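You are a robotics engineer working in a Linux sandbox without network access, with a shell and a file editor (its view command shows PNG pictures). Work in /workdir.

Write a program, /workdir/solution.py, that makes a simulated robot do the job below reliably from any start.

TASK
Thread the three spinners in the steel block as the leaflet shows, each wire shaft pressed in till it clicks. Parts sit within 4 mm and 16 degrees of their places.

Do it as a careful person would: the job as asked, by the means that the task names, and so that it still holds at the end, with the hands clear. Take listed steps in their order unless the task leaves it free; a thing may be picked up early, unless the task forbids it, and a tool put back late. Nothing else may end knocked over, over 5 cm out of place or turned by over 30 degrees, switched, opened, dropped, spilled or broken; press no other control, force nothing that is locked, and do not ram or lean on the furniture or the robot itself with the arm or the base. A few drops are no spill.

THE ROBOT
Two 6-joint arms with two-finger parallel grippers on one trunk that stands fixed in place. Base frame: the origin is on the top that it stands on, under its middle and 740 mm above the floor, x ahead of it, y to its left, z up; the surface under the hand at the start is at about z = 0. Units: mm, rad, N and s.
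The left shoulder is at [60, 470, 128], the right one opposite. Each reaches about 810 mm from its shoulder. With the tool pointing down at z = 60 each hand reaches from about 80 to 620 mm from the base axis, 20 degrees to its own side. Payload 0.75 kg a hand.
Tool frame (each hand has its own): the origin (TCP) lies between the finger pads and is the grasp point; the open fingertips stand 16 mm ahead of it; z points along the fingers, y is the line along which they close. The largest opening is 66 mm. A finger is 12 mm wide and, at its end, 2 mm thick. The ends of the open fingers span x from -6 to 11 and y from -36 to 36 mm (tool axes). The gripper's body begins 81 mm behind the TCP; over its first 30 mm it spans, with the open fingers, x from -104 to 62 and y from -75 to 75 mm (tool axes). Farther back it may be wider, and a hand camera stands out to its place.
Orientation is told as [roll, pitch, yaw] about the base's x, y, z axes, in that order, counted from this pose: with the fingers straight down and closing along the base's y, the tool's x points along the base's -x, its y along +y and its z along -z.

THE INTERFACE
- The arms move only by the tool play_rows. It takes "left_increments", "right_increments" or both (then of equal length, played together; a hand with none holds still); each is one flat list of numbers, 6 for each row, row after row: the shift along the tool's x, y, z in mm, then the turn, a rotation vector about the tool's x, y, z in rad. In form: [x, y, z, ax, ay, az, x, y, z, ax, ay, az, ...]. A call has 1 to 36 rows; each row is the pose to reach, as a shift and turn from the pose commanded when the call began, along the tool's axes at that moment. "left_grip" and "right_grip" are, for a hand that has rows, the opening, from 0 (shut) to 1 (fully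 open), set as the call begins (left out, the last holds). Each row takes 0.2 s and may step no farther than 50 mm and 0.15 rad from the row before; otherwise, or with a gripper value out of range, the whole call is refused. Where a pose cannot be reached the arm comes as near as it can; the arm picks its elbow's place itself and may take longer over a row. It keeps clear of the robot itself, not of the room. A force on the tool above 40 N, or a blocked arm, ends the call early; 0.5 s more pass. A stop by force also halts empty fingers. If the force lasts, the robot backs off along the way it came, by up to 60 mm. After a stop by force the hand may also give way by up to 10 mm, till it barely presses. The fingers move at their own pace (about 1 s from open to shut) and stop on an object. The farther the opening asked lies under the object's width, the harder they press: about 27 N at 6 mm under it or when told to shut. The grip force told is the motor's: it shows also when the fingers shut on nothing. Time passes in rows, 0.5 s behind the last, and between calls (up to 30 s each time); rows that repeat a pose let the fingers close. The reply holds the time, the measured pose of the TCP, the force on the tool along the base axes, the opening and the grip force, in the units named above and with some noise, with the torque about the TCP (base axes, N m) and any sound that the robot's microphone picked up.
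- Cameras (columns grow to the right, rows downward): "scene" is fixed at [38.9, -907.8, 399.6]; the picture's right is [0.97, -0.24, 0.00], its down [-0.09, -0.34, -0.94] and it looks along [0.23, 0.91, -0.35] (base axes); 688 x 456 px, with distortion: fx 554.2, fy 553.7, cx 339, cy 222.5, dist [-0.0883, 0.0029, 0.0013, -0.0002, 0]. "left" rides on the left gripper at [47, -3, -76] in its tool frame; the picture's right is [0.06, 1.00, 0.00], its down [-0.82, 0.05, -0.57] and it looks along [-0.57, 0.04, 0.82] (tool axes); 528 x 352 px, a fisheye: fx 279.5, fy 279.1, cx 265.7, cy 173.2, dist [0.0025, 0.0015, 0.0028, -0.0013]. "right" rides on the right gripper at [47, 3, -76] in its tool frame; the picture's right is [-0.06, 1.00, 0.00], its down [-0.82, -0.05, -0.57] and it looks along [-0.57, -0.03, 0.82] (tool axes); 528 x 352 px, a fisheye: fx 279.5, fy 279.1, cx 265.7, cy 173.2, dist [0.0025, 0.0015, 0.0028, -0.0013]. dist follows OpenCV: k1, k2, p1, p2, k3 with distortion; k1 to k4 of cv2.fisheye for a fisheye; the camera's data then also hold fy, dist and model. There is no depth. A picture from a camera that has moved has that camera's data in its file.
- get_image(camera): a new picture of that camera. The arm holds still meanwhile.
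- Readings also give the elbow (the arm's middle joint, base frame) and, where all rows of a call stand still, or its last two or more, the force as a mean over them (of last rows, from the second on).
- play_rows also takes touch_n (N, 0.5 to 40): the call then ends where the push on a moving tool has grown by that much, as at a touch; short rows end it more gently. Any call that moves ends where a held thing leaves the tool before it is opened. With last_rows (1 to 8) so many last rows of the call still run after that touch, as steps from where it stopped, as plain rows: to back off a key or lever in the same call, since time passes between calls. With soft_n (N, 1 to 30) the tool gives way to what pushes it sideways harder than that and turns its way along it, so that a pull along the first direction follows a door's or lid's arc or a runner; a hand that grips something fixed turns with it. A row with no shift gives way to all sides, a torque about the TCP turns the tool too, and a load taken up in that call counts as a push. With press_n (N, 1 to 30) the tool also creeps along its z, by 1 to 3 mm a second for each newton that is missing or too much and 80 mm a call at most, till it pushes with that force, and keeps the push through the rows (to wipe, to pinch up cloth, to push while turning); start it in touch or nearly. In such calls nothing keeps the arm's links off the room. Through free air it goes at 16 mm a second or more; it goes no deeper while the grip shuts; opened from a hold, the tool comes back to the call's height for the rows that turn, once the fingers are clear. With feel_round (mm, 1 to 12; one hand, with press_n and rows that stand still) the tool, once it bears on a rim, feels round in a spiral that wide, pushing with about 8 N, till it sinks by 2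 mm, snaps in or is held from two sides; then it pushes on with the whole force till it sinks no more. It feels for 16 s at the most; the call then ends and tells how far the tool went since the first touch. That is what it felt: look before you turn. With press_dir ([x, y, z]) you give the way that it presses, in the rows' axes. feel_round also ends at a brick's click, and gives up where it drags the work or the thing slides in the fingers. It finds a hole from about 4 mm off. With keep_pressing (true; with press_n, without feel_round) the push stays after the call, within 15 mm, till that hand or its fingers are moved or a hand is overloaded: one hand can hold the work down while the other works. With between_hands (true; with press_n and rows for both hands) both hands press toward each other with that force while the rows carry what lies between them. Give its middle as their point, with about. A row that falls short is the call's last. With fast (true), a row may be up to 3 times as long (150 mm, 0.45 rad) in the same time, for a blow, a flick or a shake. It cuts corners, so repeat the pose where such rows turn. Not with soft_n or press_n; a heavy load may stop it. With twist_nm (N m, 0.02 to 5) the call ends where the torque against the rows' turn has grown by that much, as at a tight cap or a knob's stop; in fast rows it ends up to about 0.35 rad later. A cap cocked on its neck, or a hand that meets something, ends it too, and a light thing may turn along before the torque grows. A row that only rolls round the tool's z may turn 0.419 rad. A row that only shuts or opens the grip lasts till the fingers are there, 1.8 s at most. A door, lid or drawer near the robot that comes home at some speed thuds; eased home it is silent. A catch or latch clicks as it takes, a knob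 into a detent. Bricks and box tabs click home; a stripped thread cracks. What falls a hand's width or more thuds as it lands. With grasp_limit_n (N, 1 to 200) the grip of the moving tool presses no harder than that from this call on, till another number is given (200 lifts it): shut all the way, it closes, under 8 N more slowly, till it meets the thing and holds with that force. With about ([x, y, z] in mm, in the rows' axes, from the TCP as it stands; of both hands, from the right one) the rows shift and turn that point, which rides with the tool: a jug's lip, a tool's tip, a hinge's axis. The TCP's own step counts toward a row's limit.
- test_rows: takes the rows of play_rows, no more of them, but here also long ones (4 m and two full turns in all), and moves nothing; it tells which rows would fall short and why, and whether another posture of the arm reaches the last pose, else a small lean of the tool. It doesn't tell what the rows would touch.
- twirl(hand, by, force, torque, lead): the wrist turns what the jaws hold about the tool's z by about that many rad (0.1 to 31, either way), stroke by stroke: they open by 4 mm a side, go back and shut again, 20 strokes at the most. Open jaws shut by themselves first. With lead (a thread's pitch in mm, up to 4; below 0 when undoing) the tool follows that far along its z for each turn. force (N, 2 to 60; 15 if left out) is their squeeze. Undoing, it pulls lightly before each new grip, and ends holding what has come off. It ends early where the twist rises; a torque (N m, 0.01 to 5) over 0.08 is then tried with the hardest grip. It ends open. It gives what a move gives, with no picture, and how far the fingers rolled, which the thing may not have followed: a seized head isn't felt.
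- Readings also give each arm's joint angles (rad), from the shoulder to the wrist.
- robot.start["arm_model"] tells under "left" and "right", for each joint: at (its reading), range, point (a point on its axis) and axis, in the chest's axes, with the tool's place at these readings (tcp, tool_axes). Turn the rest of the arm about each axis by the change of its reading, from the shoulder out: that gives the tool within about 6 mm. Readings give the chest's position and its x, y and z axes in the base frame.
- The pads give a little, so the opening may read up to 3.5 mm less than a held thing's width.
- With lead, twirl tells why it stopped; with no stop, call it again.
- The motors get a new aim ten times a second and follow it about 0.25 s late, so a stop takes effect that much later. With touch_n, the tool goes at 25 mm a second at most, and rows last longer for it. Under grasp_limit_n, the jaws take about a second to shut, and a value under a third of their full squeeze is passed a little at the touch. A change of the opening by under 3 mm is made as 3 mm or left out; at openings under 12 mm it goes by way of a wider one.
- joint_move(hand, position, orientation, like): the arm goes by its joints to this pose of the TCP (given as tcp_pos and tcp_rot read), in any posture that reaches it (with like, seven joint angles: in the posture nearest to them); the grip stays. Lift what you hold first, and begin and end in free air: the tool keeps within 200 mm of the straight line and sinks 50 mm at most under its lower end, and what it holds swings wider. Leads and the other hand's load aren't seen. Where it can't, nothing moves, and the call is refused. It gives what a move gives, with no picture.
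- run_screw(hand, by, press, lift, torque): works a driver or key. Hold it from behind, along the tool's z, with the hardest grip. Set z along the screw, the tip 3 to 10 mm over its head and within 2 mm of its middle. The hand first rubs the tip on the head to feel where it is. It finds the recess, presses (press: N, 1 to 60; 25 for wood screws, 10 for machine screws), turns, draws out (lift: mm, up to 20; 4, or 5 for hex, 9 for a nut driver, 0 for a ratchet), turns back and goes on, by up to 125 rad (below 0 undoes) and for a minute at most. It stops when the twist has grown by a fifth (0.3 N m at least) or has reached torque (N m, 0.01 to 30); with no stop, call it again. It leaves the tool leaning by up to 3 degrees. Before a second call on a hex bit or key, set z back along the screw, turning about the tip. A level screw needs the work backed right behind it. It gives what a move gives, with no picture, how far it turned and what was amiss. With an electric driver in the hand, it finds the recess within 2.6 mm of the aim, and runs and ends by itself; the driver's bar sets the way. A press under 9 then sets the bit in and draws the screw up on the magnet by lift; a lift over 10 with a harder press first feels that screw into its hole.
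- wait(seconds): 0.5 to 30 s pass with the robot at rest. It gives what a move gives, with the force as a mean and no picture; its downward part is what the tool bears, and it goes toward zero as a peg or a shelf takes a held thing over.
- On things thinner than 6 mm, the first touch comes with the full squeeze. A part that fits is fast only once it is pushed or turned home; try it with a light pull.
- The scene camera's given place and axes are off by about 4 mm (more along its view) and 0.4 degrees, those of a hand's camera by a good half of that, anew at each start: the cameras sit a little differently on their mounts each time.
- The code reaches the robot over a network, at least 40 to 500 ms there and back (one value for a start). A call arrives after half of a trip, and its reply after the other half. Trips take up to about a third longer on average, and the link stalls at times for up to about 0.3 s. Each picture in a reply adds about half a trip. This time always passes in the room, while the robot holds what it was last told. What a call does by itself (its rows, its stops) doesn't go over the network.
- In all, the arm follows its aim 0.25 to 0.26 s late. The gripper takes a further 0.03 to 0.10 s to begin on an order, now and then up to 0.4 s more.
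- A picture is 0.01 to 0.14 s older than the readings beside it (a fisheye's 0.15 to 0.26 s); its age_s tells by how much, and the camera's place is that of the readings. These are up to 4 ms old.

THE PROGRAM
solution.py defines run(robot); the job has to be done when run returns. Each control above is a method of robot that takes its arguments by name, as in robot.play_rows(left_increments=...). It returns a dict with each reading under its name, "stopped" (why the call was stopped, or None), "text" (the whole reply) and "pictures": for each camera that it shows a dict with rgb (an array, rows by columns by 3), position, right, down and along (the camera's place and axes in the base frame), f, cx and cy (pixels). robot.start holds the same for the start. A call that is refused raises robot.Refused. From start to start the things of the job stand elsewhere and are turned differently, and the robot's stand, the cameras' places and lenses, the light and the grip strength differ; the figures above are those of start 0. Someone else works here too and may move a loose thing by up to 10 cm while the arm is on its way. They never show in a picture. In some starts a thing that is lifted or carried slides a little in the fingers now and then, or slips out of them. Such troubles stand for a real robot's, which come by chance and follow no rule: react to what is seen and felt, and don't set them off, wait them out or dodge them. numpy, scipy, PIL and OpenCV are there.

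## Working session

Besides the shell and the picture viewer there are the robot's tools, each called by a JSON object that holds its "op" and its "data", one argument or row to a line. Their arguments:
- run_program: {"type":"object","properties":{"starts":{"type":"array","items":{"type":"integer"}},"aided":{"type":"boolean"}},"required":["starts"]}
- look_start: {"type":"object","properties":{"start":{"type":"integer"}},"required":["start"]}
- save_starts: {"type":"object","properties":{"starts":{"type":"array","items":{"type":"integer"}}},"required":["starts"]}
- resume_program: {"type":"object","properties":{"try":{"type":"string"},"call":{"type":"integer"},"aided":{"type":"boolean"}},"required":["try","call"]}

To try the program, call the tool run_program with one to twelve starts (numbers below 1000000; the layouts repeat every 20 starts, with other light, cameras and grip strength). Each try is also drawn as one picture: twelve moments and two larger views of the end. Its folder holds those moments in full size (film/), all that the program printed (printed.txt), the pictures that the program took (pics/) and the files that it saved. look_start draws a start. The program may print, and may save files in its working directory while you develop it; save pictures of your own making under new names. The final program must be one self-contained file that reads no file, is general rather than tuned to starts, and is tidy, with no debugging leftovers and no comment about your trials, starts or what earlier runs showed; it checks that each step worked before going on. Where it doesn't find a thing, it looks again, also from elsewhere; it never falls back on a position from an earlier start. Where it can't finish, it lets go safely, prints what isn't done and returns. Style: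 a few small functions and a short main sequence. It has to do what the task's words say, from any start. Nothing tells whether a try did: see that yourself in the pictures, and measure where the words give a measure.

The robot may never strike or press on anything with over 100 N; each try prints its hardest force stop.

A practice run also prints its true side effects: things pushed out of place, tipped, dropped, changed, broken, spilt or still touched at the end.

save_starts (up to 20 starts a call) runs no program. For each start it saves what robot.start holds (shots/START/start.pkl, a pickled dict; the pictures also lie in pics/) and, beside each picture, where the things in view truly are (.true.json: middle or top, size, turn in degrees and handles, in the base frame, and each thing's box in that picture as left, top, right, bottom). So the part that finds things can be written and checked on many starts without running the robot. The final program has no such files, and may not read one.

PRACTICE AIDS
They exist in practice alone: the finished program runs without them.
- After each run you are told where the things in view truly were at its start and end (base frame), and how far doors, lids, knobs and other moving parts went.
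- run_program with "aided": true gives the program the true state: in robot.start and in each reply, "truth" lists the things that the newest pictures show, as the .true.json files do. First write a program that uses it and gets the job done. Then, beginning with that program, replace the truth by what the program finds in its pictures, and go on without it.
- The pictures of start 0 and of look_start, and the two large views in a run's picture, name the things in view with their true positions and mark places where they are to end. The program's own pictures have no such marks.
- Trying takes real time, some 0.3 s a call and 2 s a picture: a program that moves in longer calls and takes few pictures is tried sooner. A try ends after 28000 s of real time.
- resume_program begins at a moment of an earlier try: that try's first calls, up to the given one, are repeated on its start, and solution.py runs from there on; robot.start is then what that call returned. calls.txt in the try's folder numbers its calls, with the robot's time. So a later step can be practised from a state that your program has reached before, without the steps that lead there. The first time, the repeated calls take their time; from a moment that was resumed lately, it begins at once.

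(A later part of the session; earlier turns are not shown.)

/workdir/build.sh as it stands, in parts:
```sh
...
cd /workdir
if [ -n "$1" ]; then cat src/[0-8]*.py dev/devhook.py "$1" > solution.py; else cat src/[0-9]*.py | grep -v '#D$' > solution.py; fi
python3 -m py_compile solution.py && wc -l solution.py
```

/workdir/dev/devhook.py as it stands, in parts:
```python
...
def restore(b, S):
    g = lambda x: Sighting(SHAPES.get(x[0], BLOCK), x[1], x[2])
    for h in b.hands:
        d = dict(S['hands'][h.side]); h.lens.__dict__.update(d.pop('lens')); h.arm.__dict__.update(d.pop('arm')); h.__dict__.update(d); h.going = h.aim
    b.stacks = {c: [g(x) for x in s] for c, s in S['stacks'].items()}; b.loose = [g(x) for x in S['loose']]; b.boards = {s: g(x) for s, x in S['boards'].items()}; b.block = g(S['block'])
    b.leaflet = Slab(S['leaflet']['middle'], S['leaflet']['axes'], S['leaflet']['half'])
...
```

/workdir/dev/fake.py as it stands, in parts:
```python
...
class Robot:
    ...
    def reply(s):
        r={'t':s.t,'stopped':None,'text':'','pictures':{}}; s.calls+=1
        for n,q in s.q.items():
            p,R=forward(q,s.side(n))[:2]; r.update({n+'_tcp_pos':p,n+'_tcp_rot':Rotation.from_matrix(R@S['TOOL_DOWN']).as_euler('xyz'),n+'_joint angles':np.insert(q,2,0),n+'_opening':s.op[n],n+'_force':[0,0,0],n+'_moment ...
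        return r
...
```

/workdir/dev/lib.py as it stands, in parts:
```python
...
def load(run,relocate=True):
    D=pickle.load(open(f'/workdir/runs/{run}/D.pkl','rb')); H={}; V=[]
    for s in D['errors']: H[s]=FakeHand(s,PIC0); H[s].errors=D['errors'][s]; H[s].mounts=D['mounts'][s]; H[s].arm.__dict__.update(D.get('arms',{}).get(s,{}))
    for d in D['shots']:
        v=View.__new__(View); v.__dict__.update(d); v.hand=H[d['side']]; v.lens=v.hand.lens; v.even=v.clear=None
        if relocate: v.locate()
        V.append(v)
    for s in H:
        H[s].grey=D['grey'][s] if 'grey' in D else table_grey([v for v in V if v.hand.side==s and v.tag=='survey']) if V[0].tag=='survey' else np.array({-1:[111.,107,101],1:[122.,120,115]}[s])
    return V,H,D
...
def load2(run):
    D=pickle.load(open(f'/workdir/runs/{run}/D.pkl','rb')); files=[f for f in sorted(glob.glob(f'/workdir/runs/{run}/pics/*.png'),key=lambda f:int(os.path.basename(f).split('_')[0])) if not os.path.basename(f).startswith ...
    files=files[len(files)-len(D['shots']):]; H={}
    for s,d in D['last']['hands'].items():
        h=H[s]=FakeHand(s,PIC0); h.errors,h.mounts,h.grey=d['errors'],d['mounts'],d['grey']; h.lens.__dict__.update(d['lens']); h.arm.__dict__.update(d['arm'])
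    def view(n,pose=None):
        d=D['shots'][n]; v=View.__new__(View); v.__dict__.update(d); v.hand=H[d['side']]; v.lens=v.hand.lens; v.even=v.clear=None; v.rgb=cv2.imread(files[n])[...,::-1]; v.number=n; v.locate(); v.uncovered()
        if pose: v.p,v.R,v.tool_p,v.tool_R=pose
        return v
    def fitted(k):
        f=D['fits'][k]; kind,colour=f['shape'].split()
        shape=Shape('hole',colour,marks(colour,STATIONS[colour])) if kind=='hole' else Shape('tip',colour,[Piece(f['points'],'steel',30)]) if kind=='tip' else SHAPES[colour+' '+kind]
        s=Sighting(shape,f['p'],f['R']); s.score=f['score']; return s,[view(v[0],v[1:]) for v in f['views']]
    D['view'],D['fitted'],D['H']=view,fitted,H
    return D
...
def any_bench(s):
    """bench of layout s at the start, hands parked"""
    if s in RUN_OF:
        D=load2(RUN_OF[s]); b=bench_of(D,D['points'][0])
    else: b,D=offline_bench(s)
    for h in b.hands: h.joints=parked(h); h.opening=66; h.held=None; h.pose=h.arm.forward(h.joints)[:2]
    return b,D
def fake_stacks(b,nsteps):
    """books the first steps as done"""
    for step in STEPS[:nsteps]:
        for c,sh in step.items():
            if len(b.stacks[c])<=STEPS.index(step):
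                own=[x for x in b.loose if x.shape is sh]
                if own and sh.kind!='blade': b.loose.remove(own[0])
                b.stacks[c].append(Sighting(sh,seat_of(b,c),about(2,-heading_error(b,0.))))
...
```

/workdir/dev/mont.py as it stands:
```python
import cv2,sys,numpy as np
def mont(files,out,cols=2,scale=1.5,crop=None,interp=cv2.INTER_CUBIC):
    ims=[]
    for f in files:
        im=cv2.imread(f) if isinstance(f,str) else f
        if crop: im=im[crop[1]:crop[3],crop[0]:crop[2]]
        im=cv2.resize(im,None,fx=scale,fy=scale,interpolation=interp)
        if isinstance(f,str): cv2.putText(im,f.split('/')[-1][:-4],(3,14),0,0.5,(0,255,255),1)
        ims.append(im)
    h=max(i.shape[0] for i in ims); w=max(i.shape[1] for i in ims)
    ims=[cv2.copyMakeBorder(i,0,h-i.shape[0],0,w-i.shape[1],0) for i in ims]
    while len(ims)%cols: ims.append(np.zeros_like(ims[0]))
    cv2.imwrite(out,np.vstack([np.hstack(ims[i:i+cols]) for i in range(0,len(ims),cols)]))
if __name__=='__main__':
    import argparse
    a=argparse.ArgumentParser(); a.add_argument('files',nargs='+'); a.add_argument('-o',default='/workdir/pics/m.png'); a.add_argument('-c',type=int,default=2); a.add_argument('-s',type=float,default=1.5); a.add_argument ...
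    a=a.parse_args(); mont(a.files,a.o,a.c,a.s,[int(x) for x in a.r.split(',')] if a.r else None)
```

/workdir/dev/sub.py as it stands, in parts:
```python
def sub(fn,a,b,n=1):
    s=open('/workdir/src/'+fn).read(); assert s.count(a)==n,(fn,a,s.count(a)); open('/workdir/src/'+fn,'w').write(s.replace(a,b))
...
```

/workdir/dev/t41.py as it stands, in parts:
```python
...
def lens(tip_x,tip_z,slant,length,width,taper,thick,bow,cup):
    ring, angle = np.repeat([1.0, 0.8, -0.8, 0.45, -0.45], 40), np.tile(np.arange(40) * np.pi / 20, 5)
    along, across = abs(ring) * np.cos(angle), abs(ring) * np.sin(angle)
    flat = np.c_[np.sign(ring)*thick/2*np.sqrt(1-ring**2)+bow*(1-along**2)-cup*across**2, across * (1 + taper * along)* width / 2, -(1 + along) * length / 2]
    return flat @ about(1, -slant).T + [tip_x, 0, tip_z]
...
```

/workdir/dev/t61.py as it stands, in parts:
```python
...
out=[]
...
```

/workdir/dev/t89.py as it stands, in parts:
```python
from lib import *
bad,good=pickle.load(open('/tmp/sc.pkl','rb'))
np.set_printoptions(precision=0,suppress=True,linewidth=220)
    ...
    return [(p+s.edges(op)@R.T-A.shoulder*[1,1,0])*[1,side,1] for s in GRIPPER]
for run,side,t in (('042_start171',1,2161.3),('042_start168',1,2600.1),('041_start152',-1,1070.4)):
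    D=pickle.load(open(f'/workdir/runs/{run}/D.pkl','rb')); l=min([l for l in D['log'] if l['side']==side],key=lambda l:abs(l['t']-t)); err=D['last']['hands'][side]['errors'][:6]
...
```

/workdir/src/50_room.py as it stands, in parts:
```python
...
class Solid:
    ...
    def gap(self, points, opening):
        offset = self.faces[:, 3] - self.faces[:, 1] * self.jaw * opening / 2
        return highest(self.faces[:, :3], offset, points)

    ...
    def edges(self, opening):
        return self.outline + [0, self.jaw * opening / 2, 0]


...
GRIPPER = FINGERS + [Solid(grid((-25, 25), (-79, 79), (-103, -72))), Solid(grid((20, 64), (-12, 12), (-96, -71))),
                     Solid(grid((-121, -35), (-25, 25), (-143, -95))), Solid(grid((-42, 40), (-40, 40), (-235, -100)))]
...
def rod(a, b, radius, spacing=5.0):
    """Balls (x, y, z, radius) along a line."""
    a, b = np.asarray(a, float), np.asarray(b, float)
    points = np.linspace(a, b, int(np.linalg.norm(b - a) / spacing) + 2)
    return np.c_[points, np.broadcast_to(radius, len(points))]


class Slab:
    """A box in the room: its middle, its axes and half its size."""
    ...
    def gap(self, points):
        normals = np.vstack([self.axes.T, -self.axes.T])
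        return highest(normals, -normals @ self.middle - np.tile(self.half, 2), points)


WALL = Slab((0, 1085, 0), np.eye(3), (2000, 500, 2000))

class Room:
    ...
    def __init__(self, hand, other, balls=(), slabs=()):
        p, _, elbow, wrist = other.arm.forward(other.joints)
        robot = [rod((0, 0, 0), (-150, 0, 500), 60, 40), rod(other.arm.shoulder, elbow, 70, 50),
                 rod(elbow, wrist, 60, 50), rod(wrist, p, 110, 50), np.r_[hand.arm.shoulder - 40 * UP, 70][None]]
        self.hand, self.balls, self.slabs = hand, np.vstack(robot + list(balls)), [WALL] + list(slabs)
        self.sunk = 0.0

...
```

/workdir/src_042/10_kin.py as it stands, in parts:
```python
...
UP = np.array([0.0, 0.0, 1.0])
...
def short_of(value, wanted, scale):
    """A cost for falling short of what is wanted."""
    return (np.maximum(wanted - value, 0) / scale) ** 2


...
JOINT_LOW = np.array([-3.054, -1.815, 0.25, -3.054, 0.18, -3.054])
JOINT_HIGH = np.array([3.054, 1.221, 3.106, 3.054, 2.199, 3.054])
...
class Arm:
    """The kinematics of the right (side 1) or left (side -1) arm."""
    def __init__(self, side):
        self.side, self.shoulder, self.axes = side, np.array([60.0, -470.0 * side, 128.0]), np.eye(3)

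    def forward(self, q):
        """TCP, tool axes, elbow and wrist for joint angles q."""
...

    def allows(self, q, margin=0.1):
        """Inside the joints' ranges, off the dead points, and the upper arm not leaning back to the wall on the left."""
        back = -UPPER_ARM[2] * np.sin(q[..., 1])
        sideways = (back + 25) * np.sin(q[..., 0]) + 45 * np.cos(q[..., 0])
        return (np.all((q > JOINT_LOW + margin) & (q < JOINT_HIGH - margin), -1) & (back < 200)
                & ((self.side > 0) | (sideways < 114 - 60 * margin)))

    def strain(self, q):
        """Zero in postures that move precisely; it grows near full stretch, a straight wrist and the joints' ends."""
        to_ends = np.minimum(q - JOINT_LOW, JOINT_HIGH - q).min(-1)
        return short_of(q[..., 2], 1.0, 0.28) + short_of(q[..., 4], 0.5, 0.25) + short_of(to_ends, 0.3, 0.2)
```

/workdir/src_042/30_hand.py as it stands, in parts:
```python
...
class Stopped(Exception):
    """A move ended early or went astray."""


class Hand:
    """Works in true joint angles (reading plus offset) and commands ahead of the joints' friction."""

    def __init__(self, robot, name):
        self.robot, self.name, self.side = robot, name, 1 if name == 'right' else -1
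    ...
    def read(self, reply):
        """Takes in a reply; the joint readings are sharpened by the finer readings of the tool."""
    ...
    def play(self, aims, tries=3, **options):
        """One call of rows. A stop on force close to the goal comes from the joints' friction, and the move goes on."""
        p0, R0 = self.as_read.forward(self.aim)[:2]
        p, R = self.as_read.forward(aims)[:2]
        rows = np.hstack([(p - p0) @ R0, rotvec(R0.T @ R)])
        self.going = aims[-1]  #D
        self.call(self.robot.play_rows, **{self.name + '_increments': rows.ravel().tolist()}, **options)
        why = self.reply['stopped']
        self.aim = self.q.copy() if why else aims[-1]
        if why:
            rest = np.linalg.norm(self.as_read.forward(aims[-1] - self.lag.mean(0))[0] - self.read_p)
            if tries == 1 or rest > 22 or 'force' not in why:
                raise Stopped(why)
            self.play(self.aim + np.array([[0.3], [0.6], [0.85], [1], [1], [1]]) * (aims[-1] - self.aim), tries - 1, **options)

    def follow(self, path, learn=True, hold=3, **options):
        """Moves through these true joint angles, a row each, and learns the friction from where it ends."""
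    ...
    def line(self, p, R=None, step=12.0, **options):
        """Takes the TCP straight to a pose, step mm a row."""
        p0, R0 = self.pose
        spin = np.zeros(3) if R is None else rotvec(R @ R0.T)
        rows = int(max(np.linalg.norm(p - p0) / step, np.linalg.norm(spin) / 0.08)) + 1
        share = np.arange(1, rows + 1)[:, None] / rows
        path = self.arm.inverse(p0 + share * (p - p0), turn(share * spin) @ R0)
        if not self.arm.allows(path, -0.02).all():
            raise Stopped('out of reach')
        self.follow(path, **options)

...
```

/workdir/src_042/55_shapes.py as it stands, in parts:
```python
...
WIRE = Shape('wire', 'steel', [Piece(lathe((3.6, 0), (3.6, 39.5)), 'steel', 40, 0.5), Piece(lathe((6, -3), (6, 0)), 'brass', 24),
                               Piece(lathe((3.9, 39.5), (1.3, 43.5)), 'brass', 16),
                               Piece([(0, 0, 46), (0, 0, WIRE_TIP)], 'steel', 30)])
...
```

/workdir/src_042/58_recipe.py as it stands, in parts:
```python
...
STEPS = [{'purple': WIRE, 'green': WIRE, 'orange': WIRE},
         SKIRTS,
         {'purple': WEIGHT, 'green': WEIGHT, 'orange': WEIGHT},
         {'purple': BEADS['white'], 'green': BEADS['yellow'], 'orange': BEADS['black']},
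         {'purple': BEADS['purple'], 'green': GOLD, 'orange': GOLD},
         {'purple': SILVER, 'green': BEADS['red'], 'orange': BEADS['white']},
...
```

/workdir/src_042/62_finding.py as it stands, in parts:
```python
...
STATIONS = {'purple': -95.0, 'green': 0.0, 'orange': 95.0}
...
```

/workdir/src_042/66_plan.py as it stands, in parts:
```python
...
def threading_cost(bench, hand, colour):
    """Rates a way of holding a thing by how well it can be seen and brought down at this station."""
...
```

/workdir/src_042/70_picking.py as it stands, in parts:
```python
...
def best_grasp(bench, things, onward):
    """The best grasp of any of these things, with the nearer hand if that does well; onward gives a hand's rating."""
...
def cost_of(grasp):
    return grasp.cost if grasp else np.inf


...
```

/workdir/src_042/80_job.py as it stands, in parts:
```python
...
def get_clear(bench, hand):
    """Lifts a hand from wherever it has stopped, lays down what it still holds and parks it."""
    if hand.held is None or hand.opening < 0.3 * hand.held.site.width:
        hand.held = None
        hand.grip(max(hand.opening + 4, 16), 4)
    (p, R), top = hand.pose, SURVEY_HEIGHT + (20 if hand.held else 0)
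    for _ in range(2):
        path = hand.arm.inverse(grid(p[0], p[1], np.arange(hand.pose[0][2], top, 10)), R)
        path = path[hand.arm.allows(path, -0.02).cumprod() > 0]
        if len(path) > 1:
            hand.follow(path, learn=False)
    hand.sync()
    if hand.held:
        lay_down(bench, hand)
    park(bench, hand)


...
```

```bash
cd /workdir/dev; cat > t90.py <<'E'
from lib import *
bad,good=pickle.load(open('/tmp/sc.pkl','rb'))
bad=[(s,q) for s,q,_ in bad]; real=[]
for run,side,t in (('042_start171',1,2161.3),('042_start168',1,2600.1),('041_start152',-1,1070.4)):
    D=pickle.load(open(f'/workdir/runs/{run}/D.pkl','rb')); l=min([l for l in D['log'] if l['side']==side],key=lambda l:abs(l['t']-t)); real.append((side,l['q']))
def pts(side,q,op):
    A=Arm(side); p,R,e,w=A.forward(q)
    return np.vstack([(p+s.edges(op)@R.T-A.shoulder*[1,1,0])*[1,side,1] for s in GRIPPER])
def old(side,q,op,z,r):
    A=Arm(side); p,R,e,w=A.forward(q); c=(np.r_[A.shoulder[:2],z]-p)@R
    return min(s.gap(c[None],op)[0] for s in GRIPPER)-r
B,G,Rl=[np.array([pts(s,q,op) for s,q in S]) for S,op in ((bad,66),(good[::3],66),(real,22))]
print('old',[np.mean([old(s,q,66,88,70)<4 for s,q in S]).round(2) for S in (bad,good[::3])],[old(s,q,22,88,70).round() for s,q in real])
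for r0 in (100,106,112):
  for z0 in (80,100,120):
    for slope in (0.2,0.35,0.5,0.8):
        f=lambda P:((np.hypot(P[...,0],P[...,1])-r0+slope*np.maximum(P[...,2]-z0,0))).min(1)
        print(r0,z0,slope,'bad flagged %.2f good flagged %.2f'%((f(B)<4).mean(),(f(G)<4).mean()),f(Rl).round(),np.sort(f(B))[-3:].round())
E
python3 t90.py | awk 'NR==1 || $6>0.9'
```

```text
old [np.float64(0.52), np.float64(0.08)] [np.float64(36.0), np.float64(19.0), np.float64(24.0)]
106 80 0.2 bad flagged 0.96 good flagged 0.25 [  1. -12. -19.] [ 7.  9.  9.]
106 80 0.35 bad flagged 0.95 good flagged 0.17 [  2. -10.  -5.] [ 8.  9.  9.]
106 100 0.2 bad flagged 0.96 good flagged 0.29 [ -0. -16. -23.] [ 7.  9.  9.]
106 100 0.35 bad flagged 0.96 good flagged 0.24 [ -0. -15. -12.] [ 7.  9.  9.]
106 100 0.5 bad flagged 0.95 good flagged 0.20 [ -0. -15.  -1.] [ 7.  9.  9.]
106 100 0.8 bad flagged 0.94 good flagged 0.16 [ -0. -15.   0.] [ 7.  9.  9.]
106 120 0.2 bad flagged 0.96 good flagged 0.33 [ -0. -17. -27.] [ 7.  9.  9.]
106 120 0.35 bad flagged 0.96 good flagged 0.30 [ -0. -17. -19.] [ 7.  9.  9.]
106 120 0.5 bad flagged 0.96 good flagged 0.27 [ -0. -17. -11.] [ 7.  9.  9.]
106 120 0.8 bad flagged 0.95 good flagged 0.25 [ -0. -17.   0.] [ 7.  9.  9.]
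112 80 0.2 bad flagged 1.00 good flagged 0.32 [ -5. -18. -25.] [ 1.  3.  3.]
112 80 0.35 bad flagged 1.00 good flagged 0.24 [ -4. -16. -11.] [ 2.  3.  3.]
112 80 0.5 bad flagged 1.00 good flagged 0.19 [ -4. -16.   0.] [ 2.  3.  3.]
112 80 0.8 bad flagged 0.99 good flagged 0.11 [ -4. -16.   4.] [ 3.  5.  7.]
112 100 0.2 bad flagged 1.00 good flagged 0.36 [ -6. -22. -29.] [ 1.  3.  3.]
112 100 0.35 bad flagged 1.00 good flagged 0.30 [ -6. -21. -18.] [ 1.  3.  3.]
112 100 0.5 bad flagged 1.00 good flagged 0.27 [ -6. -21.  -7.] [ 1.  3.  3.]
112 100 0.8 bad flagged 1.00 good flagged 0.22 [ -6. -21.  -6.] [ 1.  3.  3.]
112 120 0.2 bad flagged 1.00 good flagged 0.39 [ -6. -23. -33.] [ 1.  3.  3.]
112 120 0.35 bad flagged 1.00 good flagged 0.36 [ -6. -23. -25.] [ 1.  3.  3.]
112 120 0.5 bad flagged 1.00 good flagged 0.34 [ -6. -23. -17.] [ 1.  3.  3.]
112 120 0.8 bad flagged 1.00 good flagged 0.31 [ -6. -23.  -6.] [ 1.  3.  3.]
```

```bash
cd /workdir; sed -n 1,54p src/10_kin.py; sed -n '60,107p' src/40_calib.py; cat src/62_finding.py; grep -n "JOINT_LOW\|JOINT_HIGH" src/*
```

```text
"""Threads three inline spinners. Units: mm, rad; the base frame unless told otherwise."""
import copy

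import cv2
import numpy as np
from scipy import ndimage, sparse
from scipy.linalg import block_diag
from scipy.optimize import least_squares
from scipy.spatial import ConvexHull
from scipy.spatial.distance import cdist
from scipy.spatial.transform import Rotation

UP = np.array([0.0, 0.0, 1.0])
TOOL_DOWN = np.diag([-1.0, 1.0, -1.0])


# ---------------------------------------------------------------- geometry and kinematics

def unit(v):
    v = np.asarray(v, float)
    return v / (np.linalg.norm(v, axis=-1, keepdims=True) + 1e-12)


def turn(rotvec):
    return Rotation.from_rotvec(rotvec).as_matrix()


def rotvec(R):
    return Rotation.from_matrix(R).as_rotvec()


def about(axis, angle):
    """Rotations about the x (0), y (1) or z (2) axis, for any array of angles."""
    angle = np.asarray(angle, float)
    R = np.zeros(angle.shape + (3, 3))
    i, j = (axis + 1) % 3, (axis + 2) % 3
    R[..., axis, axis] = 1
    R[..., i, i] = R[..., j, j] = np.cos(angle)
    R[..., j, i] = np.sin(angle)
    R[..., i, j] = -np.sin(angle)
    return R


def flip(R):
    return np.swapaxes(R, -1, -2)


def apply(R, v):
    return np.einsum('...ij,...j->...i', R, v)


def wrap(angle):
    return (angle + np.pi) % (2 * np.pi) - np.pi



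def camera_poses(views, hands, errors):
    poses = [true_camera(v.hand, *v.read, errors[hands.index(v.hand)]) for v in views]
    return np.array([p for p, _ in poses]), np.array([R for _, R in poses])


def calibrate(hands, views):
    """Bundle adjustment of both arms' joint offsets and camera mounts. Gives the spots and the misfit in pixels."""
    view, spot, pixels, spots = tracks(views)
    errors, spread = np.array([h.errors for h in hands]), np.tile(ERROR_SPREAD, len(hands))
    lens = views[0].lens
    for step in range(16):
        p, R = camera_poses(views, hands, errors)
        moved = [camera_poses(views, hands, errors + 1e-5 * d.reshape(errors.shape)) for d in np.eye(errors.size)]
        by_error = np.stack([np.hstack([p1 - p, rotvec(R1 @ flip(R))]) / 1e-5 for p1, R1 in moved], -1)
        arm = spots[spot] - p[view]
        local = apply(flip(R[view]), arm)
        misfit = pixels - lens.pixels(local)
        by_spot = np.stack([(lens.pixels(local + 1e-3 * d) - pixels + misfit) / 1e-3 for d in np.eye(3)], -1) @ flip(R[view])
        size = np.linalg.norm(misfit, axis=1)
        weight = (1 / 0.3 / np.sqrt(1 + (size / max(0.4, 20 * 0.6 ** step)) ** 2))[:, None, None]
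        A = np.concatenate([-by_spot, np.cross(by_spot, arm[:, None])], -1) @ by_error[view] * weight
        B, r = by_spot * weight, misfit[..., None] * weight
        sums = sparse.csr_matrix((np.ones(len(spot)), (spot, np.arange(len(spot)))))
        BB, BA, Br = ((sums @ (flip(B) @ M).reshape(len(spot), -1)).reshape(len(spots), 3, -1) for M in (B, A, r))
        BB = np.linalg.inv(BB + 1e-4 * np.eye(3))
        normal = (flip(A) @ A).sum(0) - (flip(BA) @ BB @ BA).sum(0) + np.diag(spread ** -2)
        pull = (flip(A) @ r).sum(0) - (flip(BA) @ BB @ Br).sum(0) - (errors.ravel() / spread ** 2)[:, None]
        change = np.linalg.solve(normal, pull)
        spots += (BB @ (Br - BA @ change))[..., 0]
        errors += change.reshape(errors.shape)
    for hand, e in zip(hands, errors):
        hand.errors = e
    for v in views:
        v.locate()
    return spots[np.bincount(spot, size < 1.0) >= 3], float(np.median(size))


def table_grey(views):
    """The table's colour in these pictures."""
    pixels, found = np.mgrid[4:528:8, 4:352:8].T.reshape(-1, 2), []
    for view in views:
        x, y = view.on_level(pixels, 0.0)[:, :2].T
        found.append(view.rgb[pixels[:, 1], pixels[:, 0]][(abs(x - 280) < 180) & (abs(y) < 480) & (view.uncovered()[pixels[:, 1], pixels[:, 0]] > 0)])
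    colours = np.vstack(found) + 1.0
    warmth = colours[:, 0] / colours[:, 2]
    return np.median(colours[warmth < 1.1 * np.percentile(warmth, 30)], 0)


# ---------------------------------------------------------------- finding things in the survey's pictures

CELL = 3.0
GROUND = np.mgrid[60:570:CELL, -560:580:CELL].transpose(1, 2, 0)


def from_above(views, height, materials):
    """For each material, a map of how much the pictures agree that it is there at this height."""
    points = np.dstack([GROUND, np.full(GROUND.shape[:2], height)])
    sums, total = np.zeros((len(materials),) + GROUND.shape[:2]), 0.3
    for view in views:
        where = view.pixels(points).astype(np.float32)
        colours = cv2.remap(view.balanced(), where[..., 0], where[..., 1], cv2.INTER_LINEAR)
        weight = cv2.remap(view.uncovered(), where[..., 0], where[..., 1], cv2.INTER_NEAREST) * np.minimum(
            (view.p[2] - height) / np.linalg.norm(points - view.p, axis=-1) + 0.1, 1) ** 4
        sums += [weight * belief(colours, m) for m in materials]
        total = total + weight
    return dict(zip(materials, sums / total))


def pattern_pose(maps, pattern, headings):
    """Where a pattern of patches (material, x range, y range, weight) fits the maps best: position and axes."""
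    grid, best = np.mgrid[-168:169:CELL, -168:169:CELL].transpose(1, 2, 0), []
    for R in about(2, np.radians(headings)):
        x, y = np.moveaxis(grid @ R[:2, :2], -1, 0)
        kernels = {material: 0 for material, *_ in pattern}
        for material, xs, ys, weight in pattern:
            patch = (x > xs[0]) & (x < xs[1]) & (y > ys[0]) & (y < ys[1])
            kernels[material] += patch * weight / patch.sum()
        score = sum(cv2.filter2D(maps[m], -1, k, borderType=cv2.BORDER_CONSTANT) for m, k in kernels.items())
        best.append((score.max(), np.r_[GROUND.reshape(-1, 2)[score.argmax()], 0], R))
    return max(best, key=lambda b: b[0])[1:]


def marks(colour, x):
    """The hole and the coloured label of one station of the block."""
    return [Piece(lathe((4.8, BLOCK_TOP)) + [x, 0, 0], 'hole', 24, faces=UP),
            Piece(grid((x - 25, x + 25), (-27, -19), BLOCK_TOP + 0.4), colour, 40, faces=UP)]


STATIONS = {'purple': -95.0, 'green': 0.0, 'orange': 95.0}
BLOCK_TOP, BOARD_TOP, RACK_TOP = 22.0, 12.0, 30.0
BLOCK = Shape('block', 'steel', [Piece(grid((-130, 130), (-30, 30), (0, BLOCK_TOP)), 'steel', 60, 0.15)]
              + [piece for station in STATIONS.items() for piece in marks(*station)])
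BOARD = Shape('board', 'wooden', [Piece(grid((-110, 110), (-100, 100), (0, BOARD_TOP)), 'wood', 120, 0.3),
                                  Piece(grid((-107, -95), (-45, 45), BOARD_TOP), 'white', 60, faces=UP)])
# x, y and top of the pegs on the left and on the right board, and the places in the rack.
PEGS = {-1: [(x, y, top) for x, top in ((5, 70), (-70, 32)) for y in (-62, 0, 62)],
        1: [(55, y, 78) for y in (-62, 0, 62)] + [(-18, y, 30) for y in (-46, 0, 46)] + [(-70, y, 30) for y in (-69, -23, 23, 69)]}
RACK = [(85.0, y, RACK_TOP) for y in (-62, 0, 62)]


def find_board(views, wood, side):
    own = {'wood': wood * (GROUND[..., 1] * side < 0)}
    pattern = [('wood', (-110, 110), (-100, 100), 2.4), ('wood', (-122, 122), (-112, 112), -2.0)]
    guess = Sighting(BOARD, *pattern_pose(own, pattern, np.arange(-44, 45, 4)))
    return fit(guess, best_views(views, guess.middle, 12), swivel=(1e-3, 1e-3, 0.05))


def find_block(views, before=None):
    pattern = [(colour, (x - 25 - rim, x + 25 + rim), (-27 - rim, -19 + rim), weight)
               for colour, x in STATIONS.items() for rim, weight in ((0, 1.0), (9, -1.0))]
    guess = Sighting(BLOCK, *pattern_pose(from_above(views, BLOCK_TOP, list(STATIONS)), pattern, np.arange(0, 360, 4)))
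    fits = [fit(g, best_views(views, g.middle, 12), swivel=(1e-3, 1e-3, 0.05)) for g in (guess, before) if g]
    return max(fits, key=lambda s: s.match)


def find_leaflet(spots):
    """The slab that the leaflet on its stand fills, from the spots of the calibration that lie on it."""
    spots = spots[(spots[:, 0] > 400) & (spots[:, 2] > 20) & (abs(spots[:, 1]) < 400)]
    rows = np.c_[spots[:, 1:], np.ones(len(spots))]
    plane = least_squares(lambda c: rows @ c - spots[:, 0], [0, 0.57, 480], loss='cauchy').x
    back = unit([1, -plane[0], -plane[1]])
    along = unit(np.cross(UP, back))
    on_it = spots[abs(rows @ plane - spots[:, 0]) < 3]
    y = np.percentile(on_it[:, 1], [0.5, 99.5]).mean()
    return Slab(np.array([plane[0] * y + plane[2], y, 0]) + 100 * back, np.c_[back, along, np.cross(back, along)], (102, 215, 330))


def blobs(maps, radius, count):
    """The middles of the strongest round patches of this radius, in maps of one material at several heights."""
    strength = np.array([cv2.GaussianBlur(m, (0, 0), radius / CELL / 1.6) - cv2.GaussianBlur(m, (0, 0), radius / CELL * 1.3)
                         for m in maps.values()])
    best, height = strength.max(0), np.array(list(maps))[strength.argmax(0)]
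    peaks = (best == ndimage.maximum_filter(best, int(radius / CELL) * 2 + 1)) & (best > 0.02)
    return np.c_[GROUND[peaks], height[peaks]][np.argsort(-best[peaks])][:count]


def find_parts(bench, shapes, known):
    """The best sightings of these shapes (one for each entry) in the last survey, off the known things."""
    materials = sorted({shape.pieces[0].material for shape in shapes} | {'brass'})
    maps, found = {h: from_above(bench.views, h, materials) for h in (8.0, 19.0, 28.0, 40.0)}, []

    def vacant(points):
        return all(thing.depth_of(np.atleast_2d(points)).max() < -1.5 for thing in known + found)

    def showing(point):
        return best_views(bench.views, point, walls=bench.walls())

    for shape in sorted(set(shapes), key=lambda s: (s.kind == 'bead', s is SILVER, s is WEIGHT, str(s))):
        main = shape.pieces[0]
        points = blobs({h: m[main.material] for h, m in maps.items()}, np.ptp(main.points[:, 1]) / 2, 60)
        points = [p for p in points if bench.likely(shape, p) and vacant(p) and len(showing(p)) > 1]
        spare = (7 if shape is SILVER else 3) + len(bench.absent)
        tried = [identify(shape, p, showing(p)) for p in points[:shapes.count(shape) + spare]]
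        for thing in bench.loose:
            if thing.shape is shape and len(showing(thing.middle)) > 1:
                tried.append(best_fit([thing], showing(thing.middle), shift=2.0, swivel=0.03, blurs=(2, 1.5, 1, 1)))
                tried[-1].score *= 1.3
        for seen in sorted(tried, key=lambda s: -s.score * bench.likely(shape, s.middle + 3 * UP)):
            cores = seen.at([piece.points.mean(0) for piece in shape.pieces if piece.hull])
            wanted = sum(other.shape is shape for other in found) < shapes.count(shape)
            if wanted and seen.score > 0.05 and vacant(cores) and bench.admits(seen):
                found.append(seen)
    return found
src/10_kin.py:71:JOINT_LOW = np.array([-3.054, -1.815, 0.25, -3.054, 0.18, -3.054])
src/10_kin.py:72:JOINT_HIGH = np.array([3.054, 1.221, 3.106, 3.054, 2.199, 3.054])
src/10_kin.py:113:        return (np.all((q > JOINT_LOW + margin) & (q < JOINT_HIGH - margin), -1) & (back < 200)
src/10_kin.py:118:        to_ends = np.minimum(q - JOINT_LOW, JOINT_HIGH - q).min(-1)
src/50_room.py:114:        margin = min(np.minimum(ends - JOINT_LOW, JOINT_HIGH - ends).min() - 0.02, 0.02)
```

```bash
cd /workdir; cat src/20_cam.py src/60_survey.py src/58_recipe.py
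```

```text
# ---------------------------------------------------------------- hand cameras

def camera_axes(picture):
    u, _, v = np.linalg.svd(np.array([picture['right'], picture['down'], picture['along']]).T)
    return u @ v


class Lens:
    """A fisheye lens: points in the camera's axes to pixels and back."""

    def __init__(self, picture):
        self.focal = np.array([picture['f'], picture['fy']])
        self.centre = np.array([picture['cx'], picture['cy']])
        self.dist = np.r_[np.array(picture['dist'])[::-1], 1.0]

    def pixels(self, points):
        off = np.hypot(points[..., 0], points[..., 1]) + 1e-12
        angle = np.arctan2(off, points[..., 2])
        return points[..., :2] * (angle * np.polyval(self.dist, angle ** 2) / off)[..., None] * self.focal + self.centre

    def rays(self, pixels):
        m = (np.asarray(pixels, float) - self.centre) / self.focal
        bent = np.linalg.norm(m, axis=-1) + 1e-12
        angle = bent
        for _ in range(4):
            angle = bent / np.polyval(self.dist, angle ** 2)
        return np.concatenate([m * (np.sin(angle) / bent)[..., None], np.cos(angle)[..., None]], -1)


def true_camera(hand, p, R, q, errors):
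    """The true pose of a camera that is read at (p, R); errors are six joint offsets, then the mount's shift and turn."""
    p0, R0 = hand.as_read.forward(q)[:2]
    p1, R1 = hand.arm.forward(q + errors[:6])[:2]
    change = R1 @ R0.T
    return p1 + change @ (p - p0 + R @ errors[6:9]), change @ R @ turn(errors[9:])


class View:
    """A picture of a hand's camera, with the true pose of the camera and of the tool."""

    shade = 1.0

    def __init__(self, hand, picture):
        self.hand, self.lens, self.rgb = hand, hand.lens, picture['rgb']
        self.read = (np.array(picture['position'], float), camera_axes(picture), hand.q.copy())
        self.opening, self.even, self.clear = hand.opening, None, None
        self.locate()

    def locate(self):
        self.p, self.R = true_camera(self.hand, *self.read, self.hand.errors)
        shift, axes = self.hand.mount()
        self.tool_R = self.R @ axes.T
        self.tool_p = self.p - self.tool_R @ shift

    def pixels(self, points):
        return self.lens.pixels((np.asarray(points, float) - self.p) @ self.R)

    def rays(self, pixels):
        return self.lens.rays(pixels) @ self.R.T

    def to_fingers(self, rays, margin=1.0):
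        """How far these rays go till they meet the hand's own fingers."""
        origin = (self.p - self.tool_p) @ self.tool_R
        return np.min([f.hit(origin, rays @ self.tool_R, self.opening, margin) for f in FINGERS], 0)

    def balanced(self):
        """The picture with the table's grey at 125."""
        if self.even is None:
            self.even = np.clip(self.rgb * (125 / self.hand.grey), 0, 255).round().astype(np.uint8)
        return self.even

    def uncovered(self):
        """One in the pixels that the fingers don't cover."""
        if self.clear is None:
            rows, columns = self.rgb.shape[:2]
            coarse = np.isinf(self.to_fingers(self.rays(np.mgrid[0.5:columns:2, 0.5:rows:2].T), 0.2))
            self.clear = np.kron(coarse, np.ones((2, 2), np.uint8))
        return self.clear

    def in_hand(self):
        """The same picture, told in the tool's frame, for a thing in the shade of the fingers."""
        view = copy.copy(self)
        view.even, view.clear, view.shade = self.balanced(), self.uncovered(), 2.6
        (view.p, view.R), view.tool_p, view.tool_R = self.hand.mount(), np.zeros(3), np.eye(3)
        return view

    def without(self, things, margin=0):
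        """The same picture, with these things counted as cover."""
        view = copy.copy(self)
        view.even, view.clear = self.balanced(), self.uncovered().copy()
        for thing, piece in ((thing, piece) for thing in things for piece in thing.shape.pieces if piece.hull):
            corners = thing.at(piece.points)
            if (unit(corners - self.p) @ self.R[:, 2]).min() > 0.2:
                cv2.fillConvexPoly(view.clear, cv2.convexHull(self.pixels(corners).round().astype(np.int32)), 0)
        view.clear = cv2.erode(view.clear, np.ones((2 * margin + 1,) * 2, np.uint8))
        return view

    def without_held(self):
        return self.without([self.hand.held.from_frame(self.tool_p, self.tool_R)], 2)

    def on_level(self, pixels, height):
        rays = self.rays(pixels)
        return self.p + rays * ((height - self.p[2]) / np.minimum(rays[..., 2], -1e-3))[..., None]


def crossing(origins, rays):
    """The point nearest to all rays."""
    across = np.eye(3) - rays[:, :, None] * rays[:, None, :]
    return np.linalg.solve(across.sum(0) + 1e-9 * np.eye(3), apply(across, origins).sum(0))




# ---------------------------------------------------------------- the survey of the table

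SURVEY_HEIGHT = 240.0
# x, y, heading and lean (degrees) of the right hand; the left hand's poses are their mirror images.
SURVEY_POSES = [(300, -60, 60, 15), (170, -10, 10, 5), (200, -70, -30, 35), (320, -40, -90, -15), (430, -70, -70, -20),
                (430, -150, -100, 5), (430, -250, -70, -30), (330, -280, 0, 0), (440, -170, 20, 60), (180, -160, 20, 15),
                (290, -430, 60, 25), (420, -330, 140, 15), (440, -380, 100, -15), (220, -410, 10, -5)]


def parked(hand):
    return hand.arm.inverse(np.array([260.0, -400.0 * hand.side, 280.0]), tool_axes(0.0))


def survey_postures(hand, poses):
    x, y, heading, lean = poses.T
    places = np.c_[x, y * hand.side, np.full(len(x), SURVEY_HEIGHT)]
    return hand.arm.inverse(places, tool_axes(np.radians(heading * hand.side), np.radians(lean)))


def survey(hands, variant=0):
    """Pictures of the whole table from well above the tallest things; each variant but 0 takes them from other places."""
    views, slabs = [], [Slab((300, 0, 0), np.eye(3), (300, 600, 180))]
    scatter = np.random.default_rng(variant).uniform(-1, 1, (len(SURVEY_POSES), 4)) * (45, 45, 25, 10) * (variant > 0)
    for hand, other in (hands, hands[::-1]):
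        Room(hand, other, slabs=slabs).travel(parked(hand))
    for hand, other in (hands, hands[::-1]):
        room = Room(hand, other, slabs=slabs)
        plain, varied = (survey_postures(hand, poses) for poses in (np.array(SURVEY_POSES), SURVEY_POSES + scatter))
        fine = hand.arm.allows(varied) & (room.room_at(varied, hand.opening) > 22)
        views += room.pictures_from(np.where(fine[:, None], varied, plain))
        room.travel(parked(hand))
    return views


# ---------------------------------------------------------------- the leaflet's recipe

SKIRTS = {colour: skirt(colour) for colour in ('purple', 'green', 'orange')}
BEADS = {colour: bead(colour) for colour in ('white', 'yellow', 'black', 'purple', 'red')}
GOLD, SILVER = blade('gold'), blade('silver')
# The leaflet's steps in their order: what goes on the wire at each label.
STEPS = [{'purple': WIRE, 'green': WIRE, 'orange': WIRE},
         SKIRTS,
         {'purple': WEIGHT, 'green': WEIGHT, 'orange': WEIGHT},
         {'purple': BEADS['white'], 'green': BEADS['yellow'], 'orange': BEADS['black']},
         {'purple': BEADS['purple'], 'green': GOLD, 'orange': GOLD},
         {'purple': SILVER, 'green': BEADS['red'], 'orange': BEADS['white']},
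         {'purple': BEADS['red']}]
# The way the blades point, from the direction purple to orange.
BLADE_HEADING = np.radians(-21.0)
```

```bash
cd /workdir/dev; python3 - <<'E'
from sub import *
sub('10_kin.py','''np.array([60.0, -470.0 * side, 128.0]), np.eye(3)
''','''np.array([60.0, -470.0 * side, 128.0]), np.eye(3)
        self.offsets = np.zeros(6)
''')
sub('10_kin.py','''    def allows(self, q, margin=0.1):''','''    def to_ends(self, q):
        """How far the joints are from the nearest end of a range, be it truly or as they are read."""
        return np.minimum(q - JOINT_LOW - np.maximum(self.offsets, 0), JOINT_HIGH + np.minimum(self.offsets, 0) - q).min(-1)

    def allows(self, q, margin=0.1):''')
sub('10_kin.py','''        return (np.all((q > JOINT_LOW + margin) & (q < JOINT_HIGH - margin), -1) & (back < 200)
                & ((self.side > 0) | (sideways < 114 - 60 * margin)))''','''        return (self.to_ends(q) > margin) & (back < 200) & ((self.side > 0) | (sideways < 114 - 60 * margin))''')
sub('10_kin.py','''        to_ends = np.minimum(q - JOINT_LOW, JOINT_HIGH - q).min(-1)
''','')
sub('10_kin.py','short_of(to_ends, 0.3, 0.2)','short_of(self.to_ends(q), 0.3, 0.2)')
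sub('50_room.py','min(np.minimum(ends - JOINT_LOW, JOINT_HIGH - ends).min() - 0.02, 0.02)','min(self.hand.arm.to_ends(ends).min() - 0.02, 0.02)')
sub('40_calib.py','        hand.errors = e\n','        hand.errors, hand.arm.offsets = e, e[:6]\n')
sub('50_room.py','''WALL = Slab(''','''class Stand:
    """The room round the foot of an arm into which the robot doesn't let its hand."""

    def __init__(self, arm):
        self.foot = arm.shoulder[:2]

    def gap(self, points):
        return np.linalg.norm(points[..., :2] - self.foot, axis=-1) - 110 + 0.55 * np.maximum(points[..., 2] - 80, 0)


WALL = Slab(''')
sub('50_room.py','''rod(wrist, p, 110, 50), np.r_[hand.arm.shoulder - 40 * UP, 70][None]]''','''rod(wrist, p, 110, 50)]''')
sub('50_room.py','[WALL] + list(slabs)','[WALL, Stand(hand.arm), *slabs]')
sub('30_hand.py','''    """A move ended early or went astray."""

''','''    """A move ended early or went astray."""


class OutOfReach(Stopped):
    """The arm cannot go, or could not go, all the way."""

''')
sub('30_hand.py','''        why = self.reply['stopped']
        self.aim = self.q.copy() if why else aims[-1]
''','''        why = self.reply['stopped']
        if not why and 'out of reach' in self.reply['text']:
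            self.aim = self.q + self.lag.mean(0)
            raise OutOfReach(f'the {self.name} arm fell short')
        self.aim = self.q.copy() if why else aims[-1]
''')
sub('30_hand.py',"raise Stopped('out of reach')","raise OutOfReach(f'the {self.name} arm would fall short')")
sub('80_job.py','''        if len(path) > 1:
            hand.follow(path, learn=False)
''','''        if len(path) > 1:
            with suppress(OutOfReach):
                hand.follow(path, learn=False)
''')
sub('10_kin.py','import copy\n','import copy\nfrom contextlib import suppress\n')
s=open('devhook.py').read()
s=s.replace("h.__dict__.update(d); h.going = h.aim","h.__dict__.update(d); h.going = h.aim; h.arm.offsets = h.errors[:6]")
open('devhook.py','w').write(s)
s=open('lib.py').read()
s=s.replace("h.lens.__dict__.update(d['lens']); h.arm.__dict__.update(d['arm'])","h.lens.__dict__.update(d['lens']); h.arm.__dict__.update(d['arm']); h.arm.offsets=h.errors[:6]")
open('lib.py','w').write(s)
E
cat fake.py | head -40; cat t70.py; sed -n '120,140p' lib.py
```

```text
"""kinematic dry run: python3 fake.py [run call]"""
import sys,pickle,numpy as np,os
from scipy.spatial.transform import Rotation
S={}; exec(compile(open('/workdir/solution.py').read(),'solution.py','exec'),S)
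turn=S['turn']; forward=lambda q,s:S['Arm'](s).forward(q); inverse=lambda p,R,s,b:S['Arm'](s).inverse(p,R)
class Robot:
    Refused=ValueError
    def __init__(s,q=None,t=0):
        s.q=q or {'left':np.array([0.906,0.295,1.204,0.003,1.651,0.902]),'right':np.array([1.047,0.216,1.319,-0.002,1.618,1.045])}; s.op={'left':66,'right':66}; s.t=t; s.calls=0; s.pics=0
        s.start=s.reply(); s.start['pictures']={n:s.pic(n) for n in s.q}
    def side(s,n): return 1 if n=='right' else -1
    def reply(s):
        r={'t':s.t,'stopped':None,'text':'','pictures':{}}; s.calls+=1
        for n,q in s.q.items():
            p,R=forward(q,s.side(n))[:2]; r.update({n+'_tcp_pos':p,n+'_tcp_rot':Rotation.from_matrix(R@S['TOOL_DOWN']).as_euler('xyz'),n+'_joint angles':np.insert(q,2,0),n+'_opening':s.op[n],n+'_force':[0,0,0],n+'_moment':[0,0,0],n+'_gripper_force':0})
        return r
    def pic(s,n):
        p,R=forward(s.q[n],s.side(n))[:2]; C=R@turn([-0.48,-0.48,1.5])
        return dict(rgb=np.zeros((352,528,3),np.uint8),position=p+R@[47,0,-76],right=C[:,0],down=C[:,1],along=C[:,2],f=279.5,fy=279.1,cx=265.7,cy=173.2,dist=[0.0025,0.0015,0.0028,-0.0013])
    def get_image(s,camera): s.pics+=1; return {'pictures':{camera:s.pic(camera)}}
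    def wait(s,seconds): s.t+=seconds; return s.reply()
    def joint_move(s,hand,position,orientation,like): s.q[hand]=np.delete(like,2); return s.reply()
    def play_rows(s,**k):
        for n in s.q:
            if n+'_increments' in k:
                p,R=forward(s.q[n],s.side(n))[:2]; rows=np.reshape(k[n+'_increments'],(-1,6)); s.t+=0.5+0.2*len(rows); assert len(rows)<=36
                for r in rows:
                    c=[inverse(p+R@r[:3],R@turn(r[3:]),s.side(n),b) for b in (1,-1)]; c=[s.q[n]+S['wrap'](x-s.q[n]) for x in c]; s.q[n]=min(c,key=lambda x:abs(x-s.q[n]).sum())
                    assert np.isfinite(s.q[n]).all()
                if n+'_grip' in k: s.op[n]=66*k[n+'_grip']
        return s.reply()
if __name__=='__main__':
    os.chdir('/tmp'); q=None; t=0
    if len(sys.argv)>1:
        t=float(sys.argv[2]); D=pickle.load(open(f'/workdir/runs/{sys.argv[1]}/D.pkl','rb')); q={n:[l for l in D['log'] if l['side']==sd and l['t']<=t+0.05][-1]['aim'] for n,sd in (('left',-1),('right',1))}
    r=Robot(q,t); S['run'](r); print('calls',r.calls,'pics',r.pics,'t',r.t)
import os; os.environ['OPENBLAS_NUM_THREADS']='1'
from lib import *
ims=[]
for s in map(int,sys.argv[1:]):
    b,D=any_bench(s); fake_stacks(b,4)
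    for x in [x for x in b.loose if x.shape.kind=='blade']:
        cs=[]
        for c in (['purple'] if x.shape is SILVER else ['green','orange']):
            g=best_grasp(b,[x],lambda h:threading_cost(b,h,c)); cs.append(g.cost if g else 99)
        g=best_grasp(b,[x],lambda h:(lambda held:0.))
        t='%d %s %s | %s'%(s,x.shape.colour,np.round(cs,1),'%.1f w%d'%(g.cost,g.site.width) if g else None)
        print(t,x.p.round(),'tilt %.0f'%np.degrees(np.arccos(x.axis[2])),flush=True)
        if max(cs)>5.5:
            im=top_view(b,x.middle,160,300); cv2.putText(im,t,(2,12),0,.4,(0,0,0),1); cv2.imwrite('/tmp/aw_%02d_%d.png'%(s,b.loose.index(x)),im)
def fake_stacks(b,nsteps):
    """books the first steps as done"""
    for step in STEPS[:nsteps]:
        for c,sh in step.items():
            if len(b.stacks[c])<=STEPS.index(step):
                own=[x for x in b.loose if x.shape is sh]
                if own and sh.kind!='blade': b.loose.remove(own[0])
                b.stacks[c].append(Sighting(sh,seat_of(b,c),about(2,-heading_error(b,0.))))
def top_view(b,centre,mm=200,px=400,extra=()):
    im=np.full((px,px,3),255,np.uint8); f=lambda P:np.c_[px/2-(P[:,1]-centre[1])*px/mm,px/2-(P[:,0]-centre[0])*px/mm].astype(np.int32)
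    for x,col in [(x,(150,200,230)) for x in b.boards.values()]+[(b.block,(160,160,160))]: cv2.fillConvexPoly(im,cv2.convexHull(f(x.at(x.shape.pieces[0].points))),col)
    g=grid(np.arange(-mm/2,mm/2,mm/px*2)+centre[0],np.arange(-mm/2,mm/2,mm/px*2)+centre[1],3); 
    for u in f(g[b.leaflet.gap(g)<0]): cv2.circle(im,tuple(map(int,u)),1,(200,200,120),-1)
    for side,bd in b.boards.items():
        for x,y,t in PEGS[side]: cv2.circle(im,tuple(map(int,f(bd.at([(x,y,0)]))[0])),int(3.5*px/mm),(0,0,0) if t>50 else (90,90,90),-1)
    for x in list(b.loose)+list(extra):
        for k,pc in enumerate(x.shape.pieces):
            if pc.hull: cv2.polylines(im,[cv2.convexHull(f(x.at(pc.points)))],True,(0,0,255) if x in extra else (200,0,0) if x.shape.kind=='blade' else (0,120,0),1)
    return im
```

```bash
cd /workdir/dev; python3 - <<'E'
from sub import *
sub('30_hand.py','''        aim = self.q + self.lag.mean(0)
        p, R = self.as_read''','''        aim = np.clip(self.q + self.lag.mean(0), JOINT_LOW + 0.01, JOINT_HIGH - 0.01)
        p, R = self.as_read''')
E
cat > t91.py <<'E'
import os; os.environ['OPENBLAS_NUM_THREADS']='1'
from lib import *
g0=Stand.gap
for s in map(int,sys.argv[1:]):
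    b,D=any_bench(s); loose=list(b.loose)
    for x in loose:
        r=min(np.linalg.norm((x.middle-h.arm.shoulder)[:2]) for h in b.hands)
        if r>235 or x.shape is WIRE: continue
        b.loose=list(loose); b.stacks={c:[] for c in STATIONS}
        n=[k for k,st in enumerate(STEPS) if x.shape in st.values()][0]; c=[c for c in STEPS[n] if STEPS[n][c] is x.shape][0]
        fake_stacks(b,n); b.loose=[y for y in b.loose if y is not x]+[x]; out=[]
        for f in (lambda s,p:g0(s,p)+45,g0):
            Stand.gap=f
            out.append(cost_of(best_grasp(b,[x],lambda h:threading_cost(b,h,c))))
        if out[1]>out[0]+0.3 : print(s,x.shape,'r %.0f'%r,np.round(out,1),'anyhow %.1f'%cost_of(best_grasp(b,[x],lambda h:(lambda held:0.))),flush=True)
E
(python3 t91.py 0 1 2 3 4 5 6 7 8 9 > /tmp/a.txt 2>&1 &) ; time python3 t91.py 10 11 12 13 14 15 16 17 18 19; sleep 20; cat /tmp/a.txt
```

```text
12 brass weight r 146 [ 2.2  3.3] anyhow 0.8
19 gold blade r 190 [ 4.6  6.5] anyhow 3.1
6 gold blade r 215 [ 5.  6.] anyhow 1.7
6 green skirt r 172 [ 11.   12.2] anyhow 1.7
real	0m14.029s
user	0m13.888s
sys	0m0.080s
```

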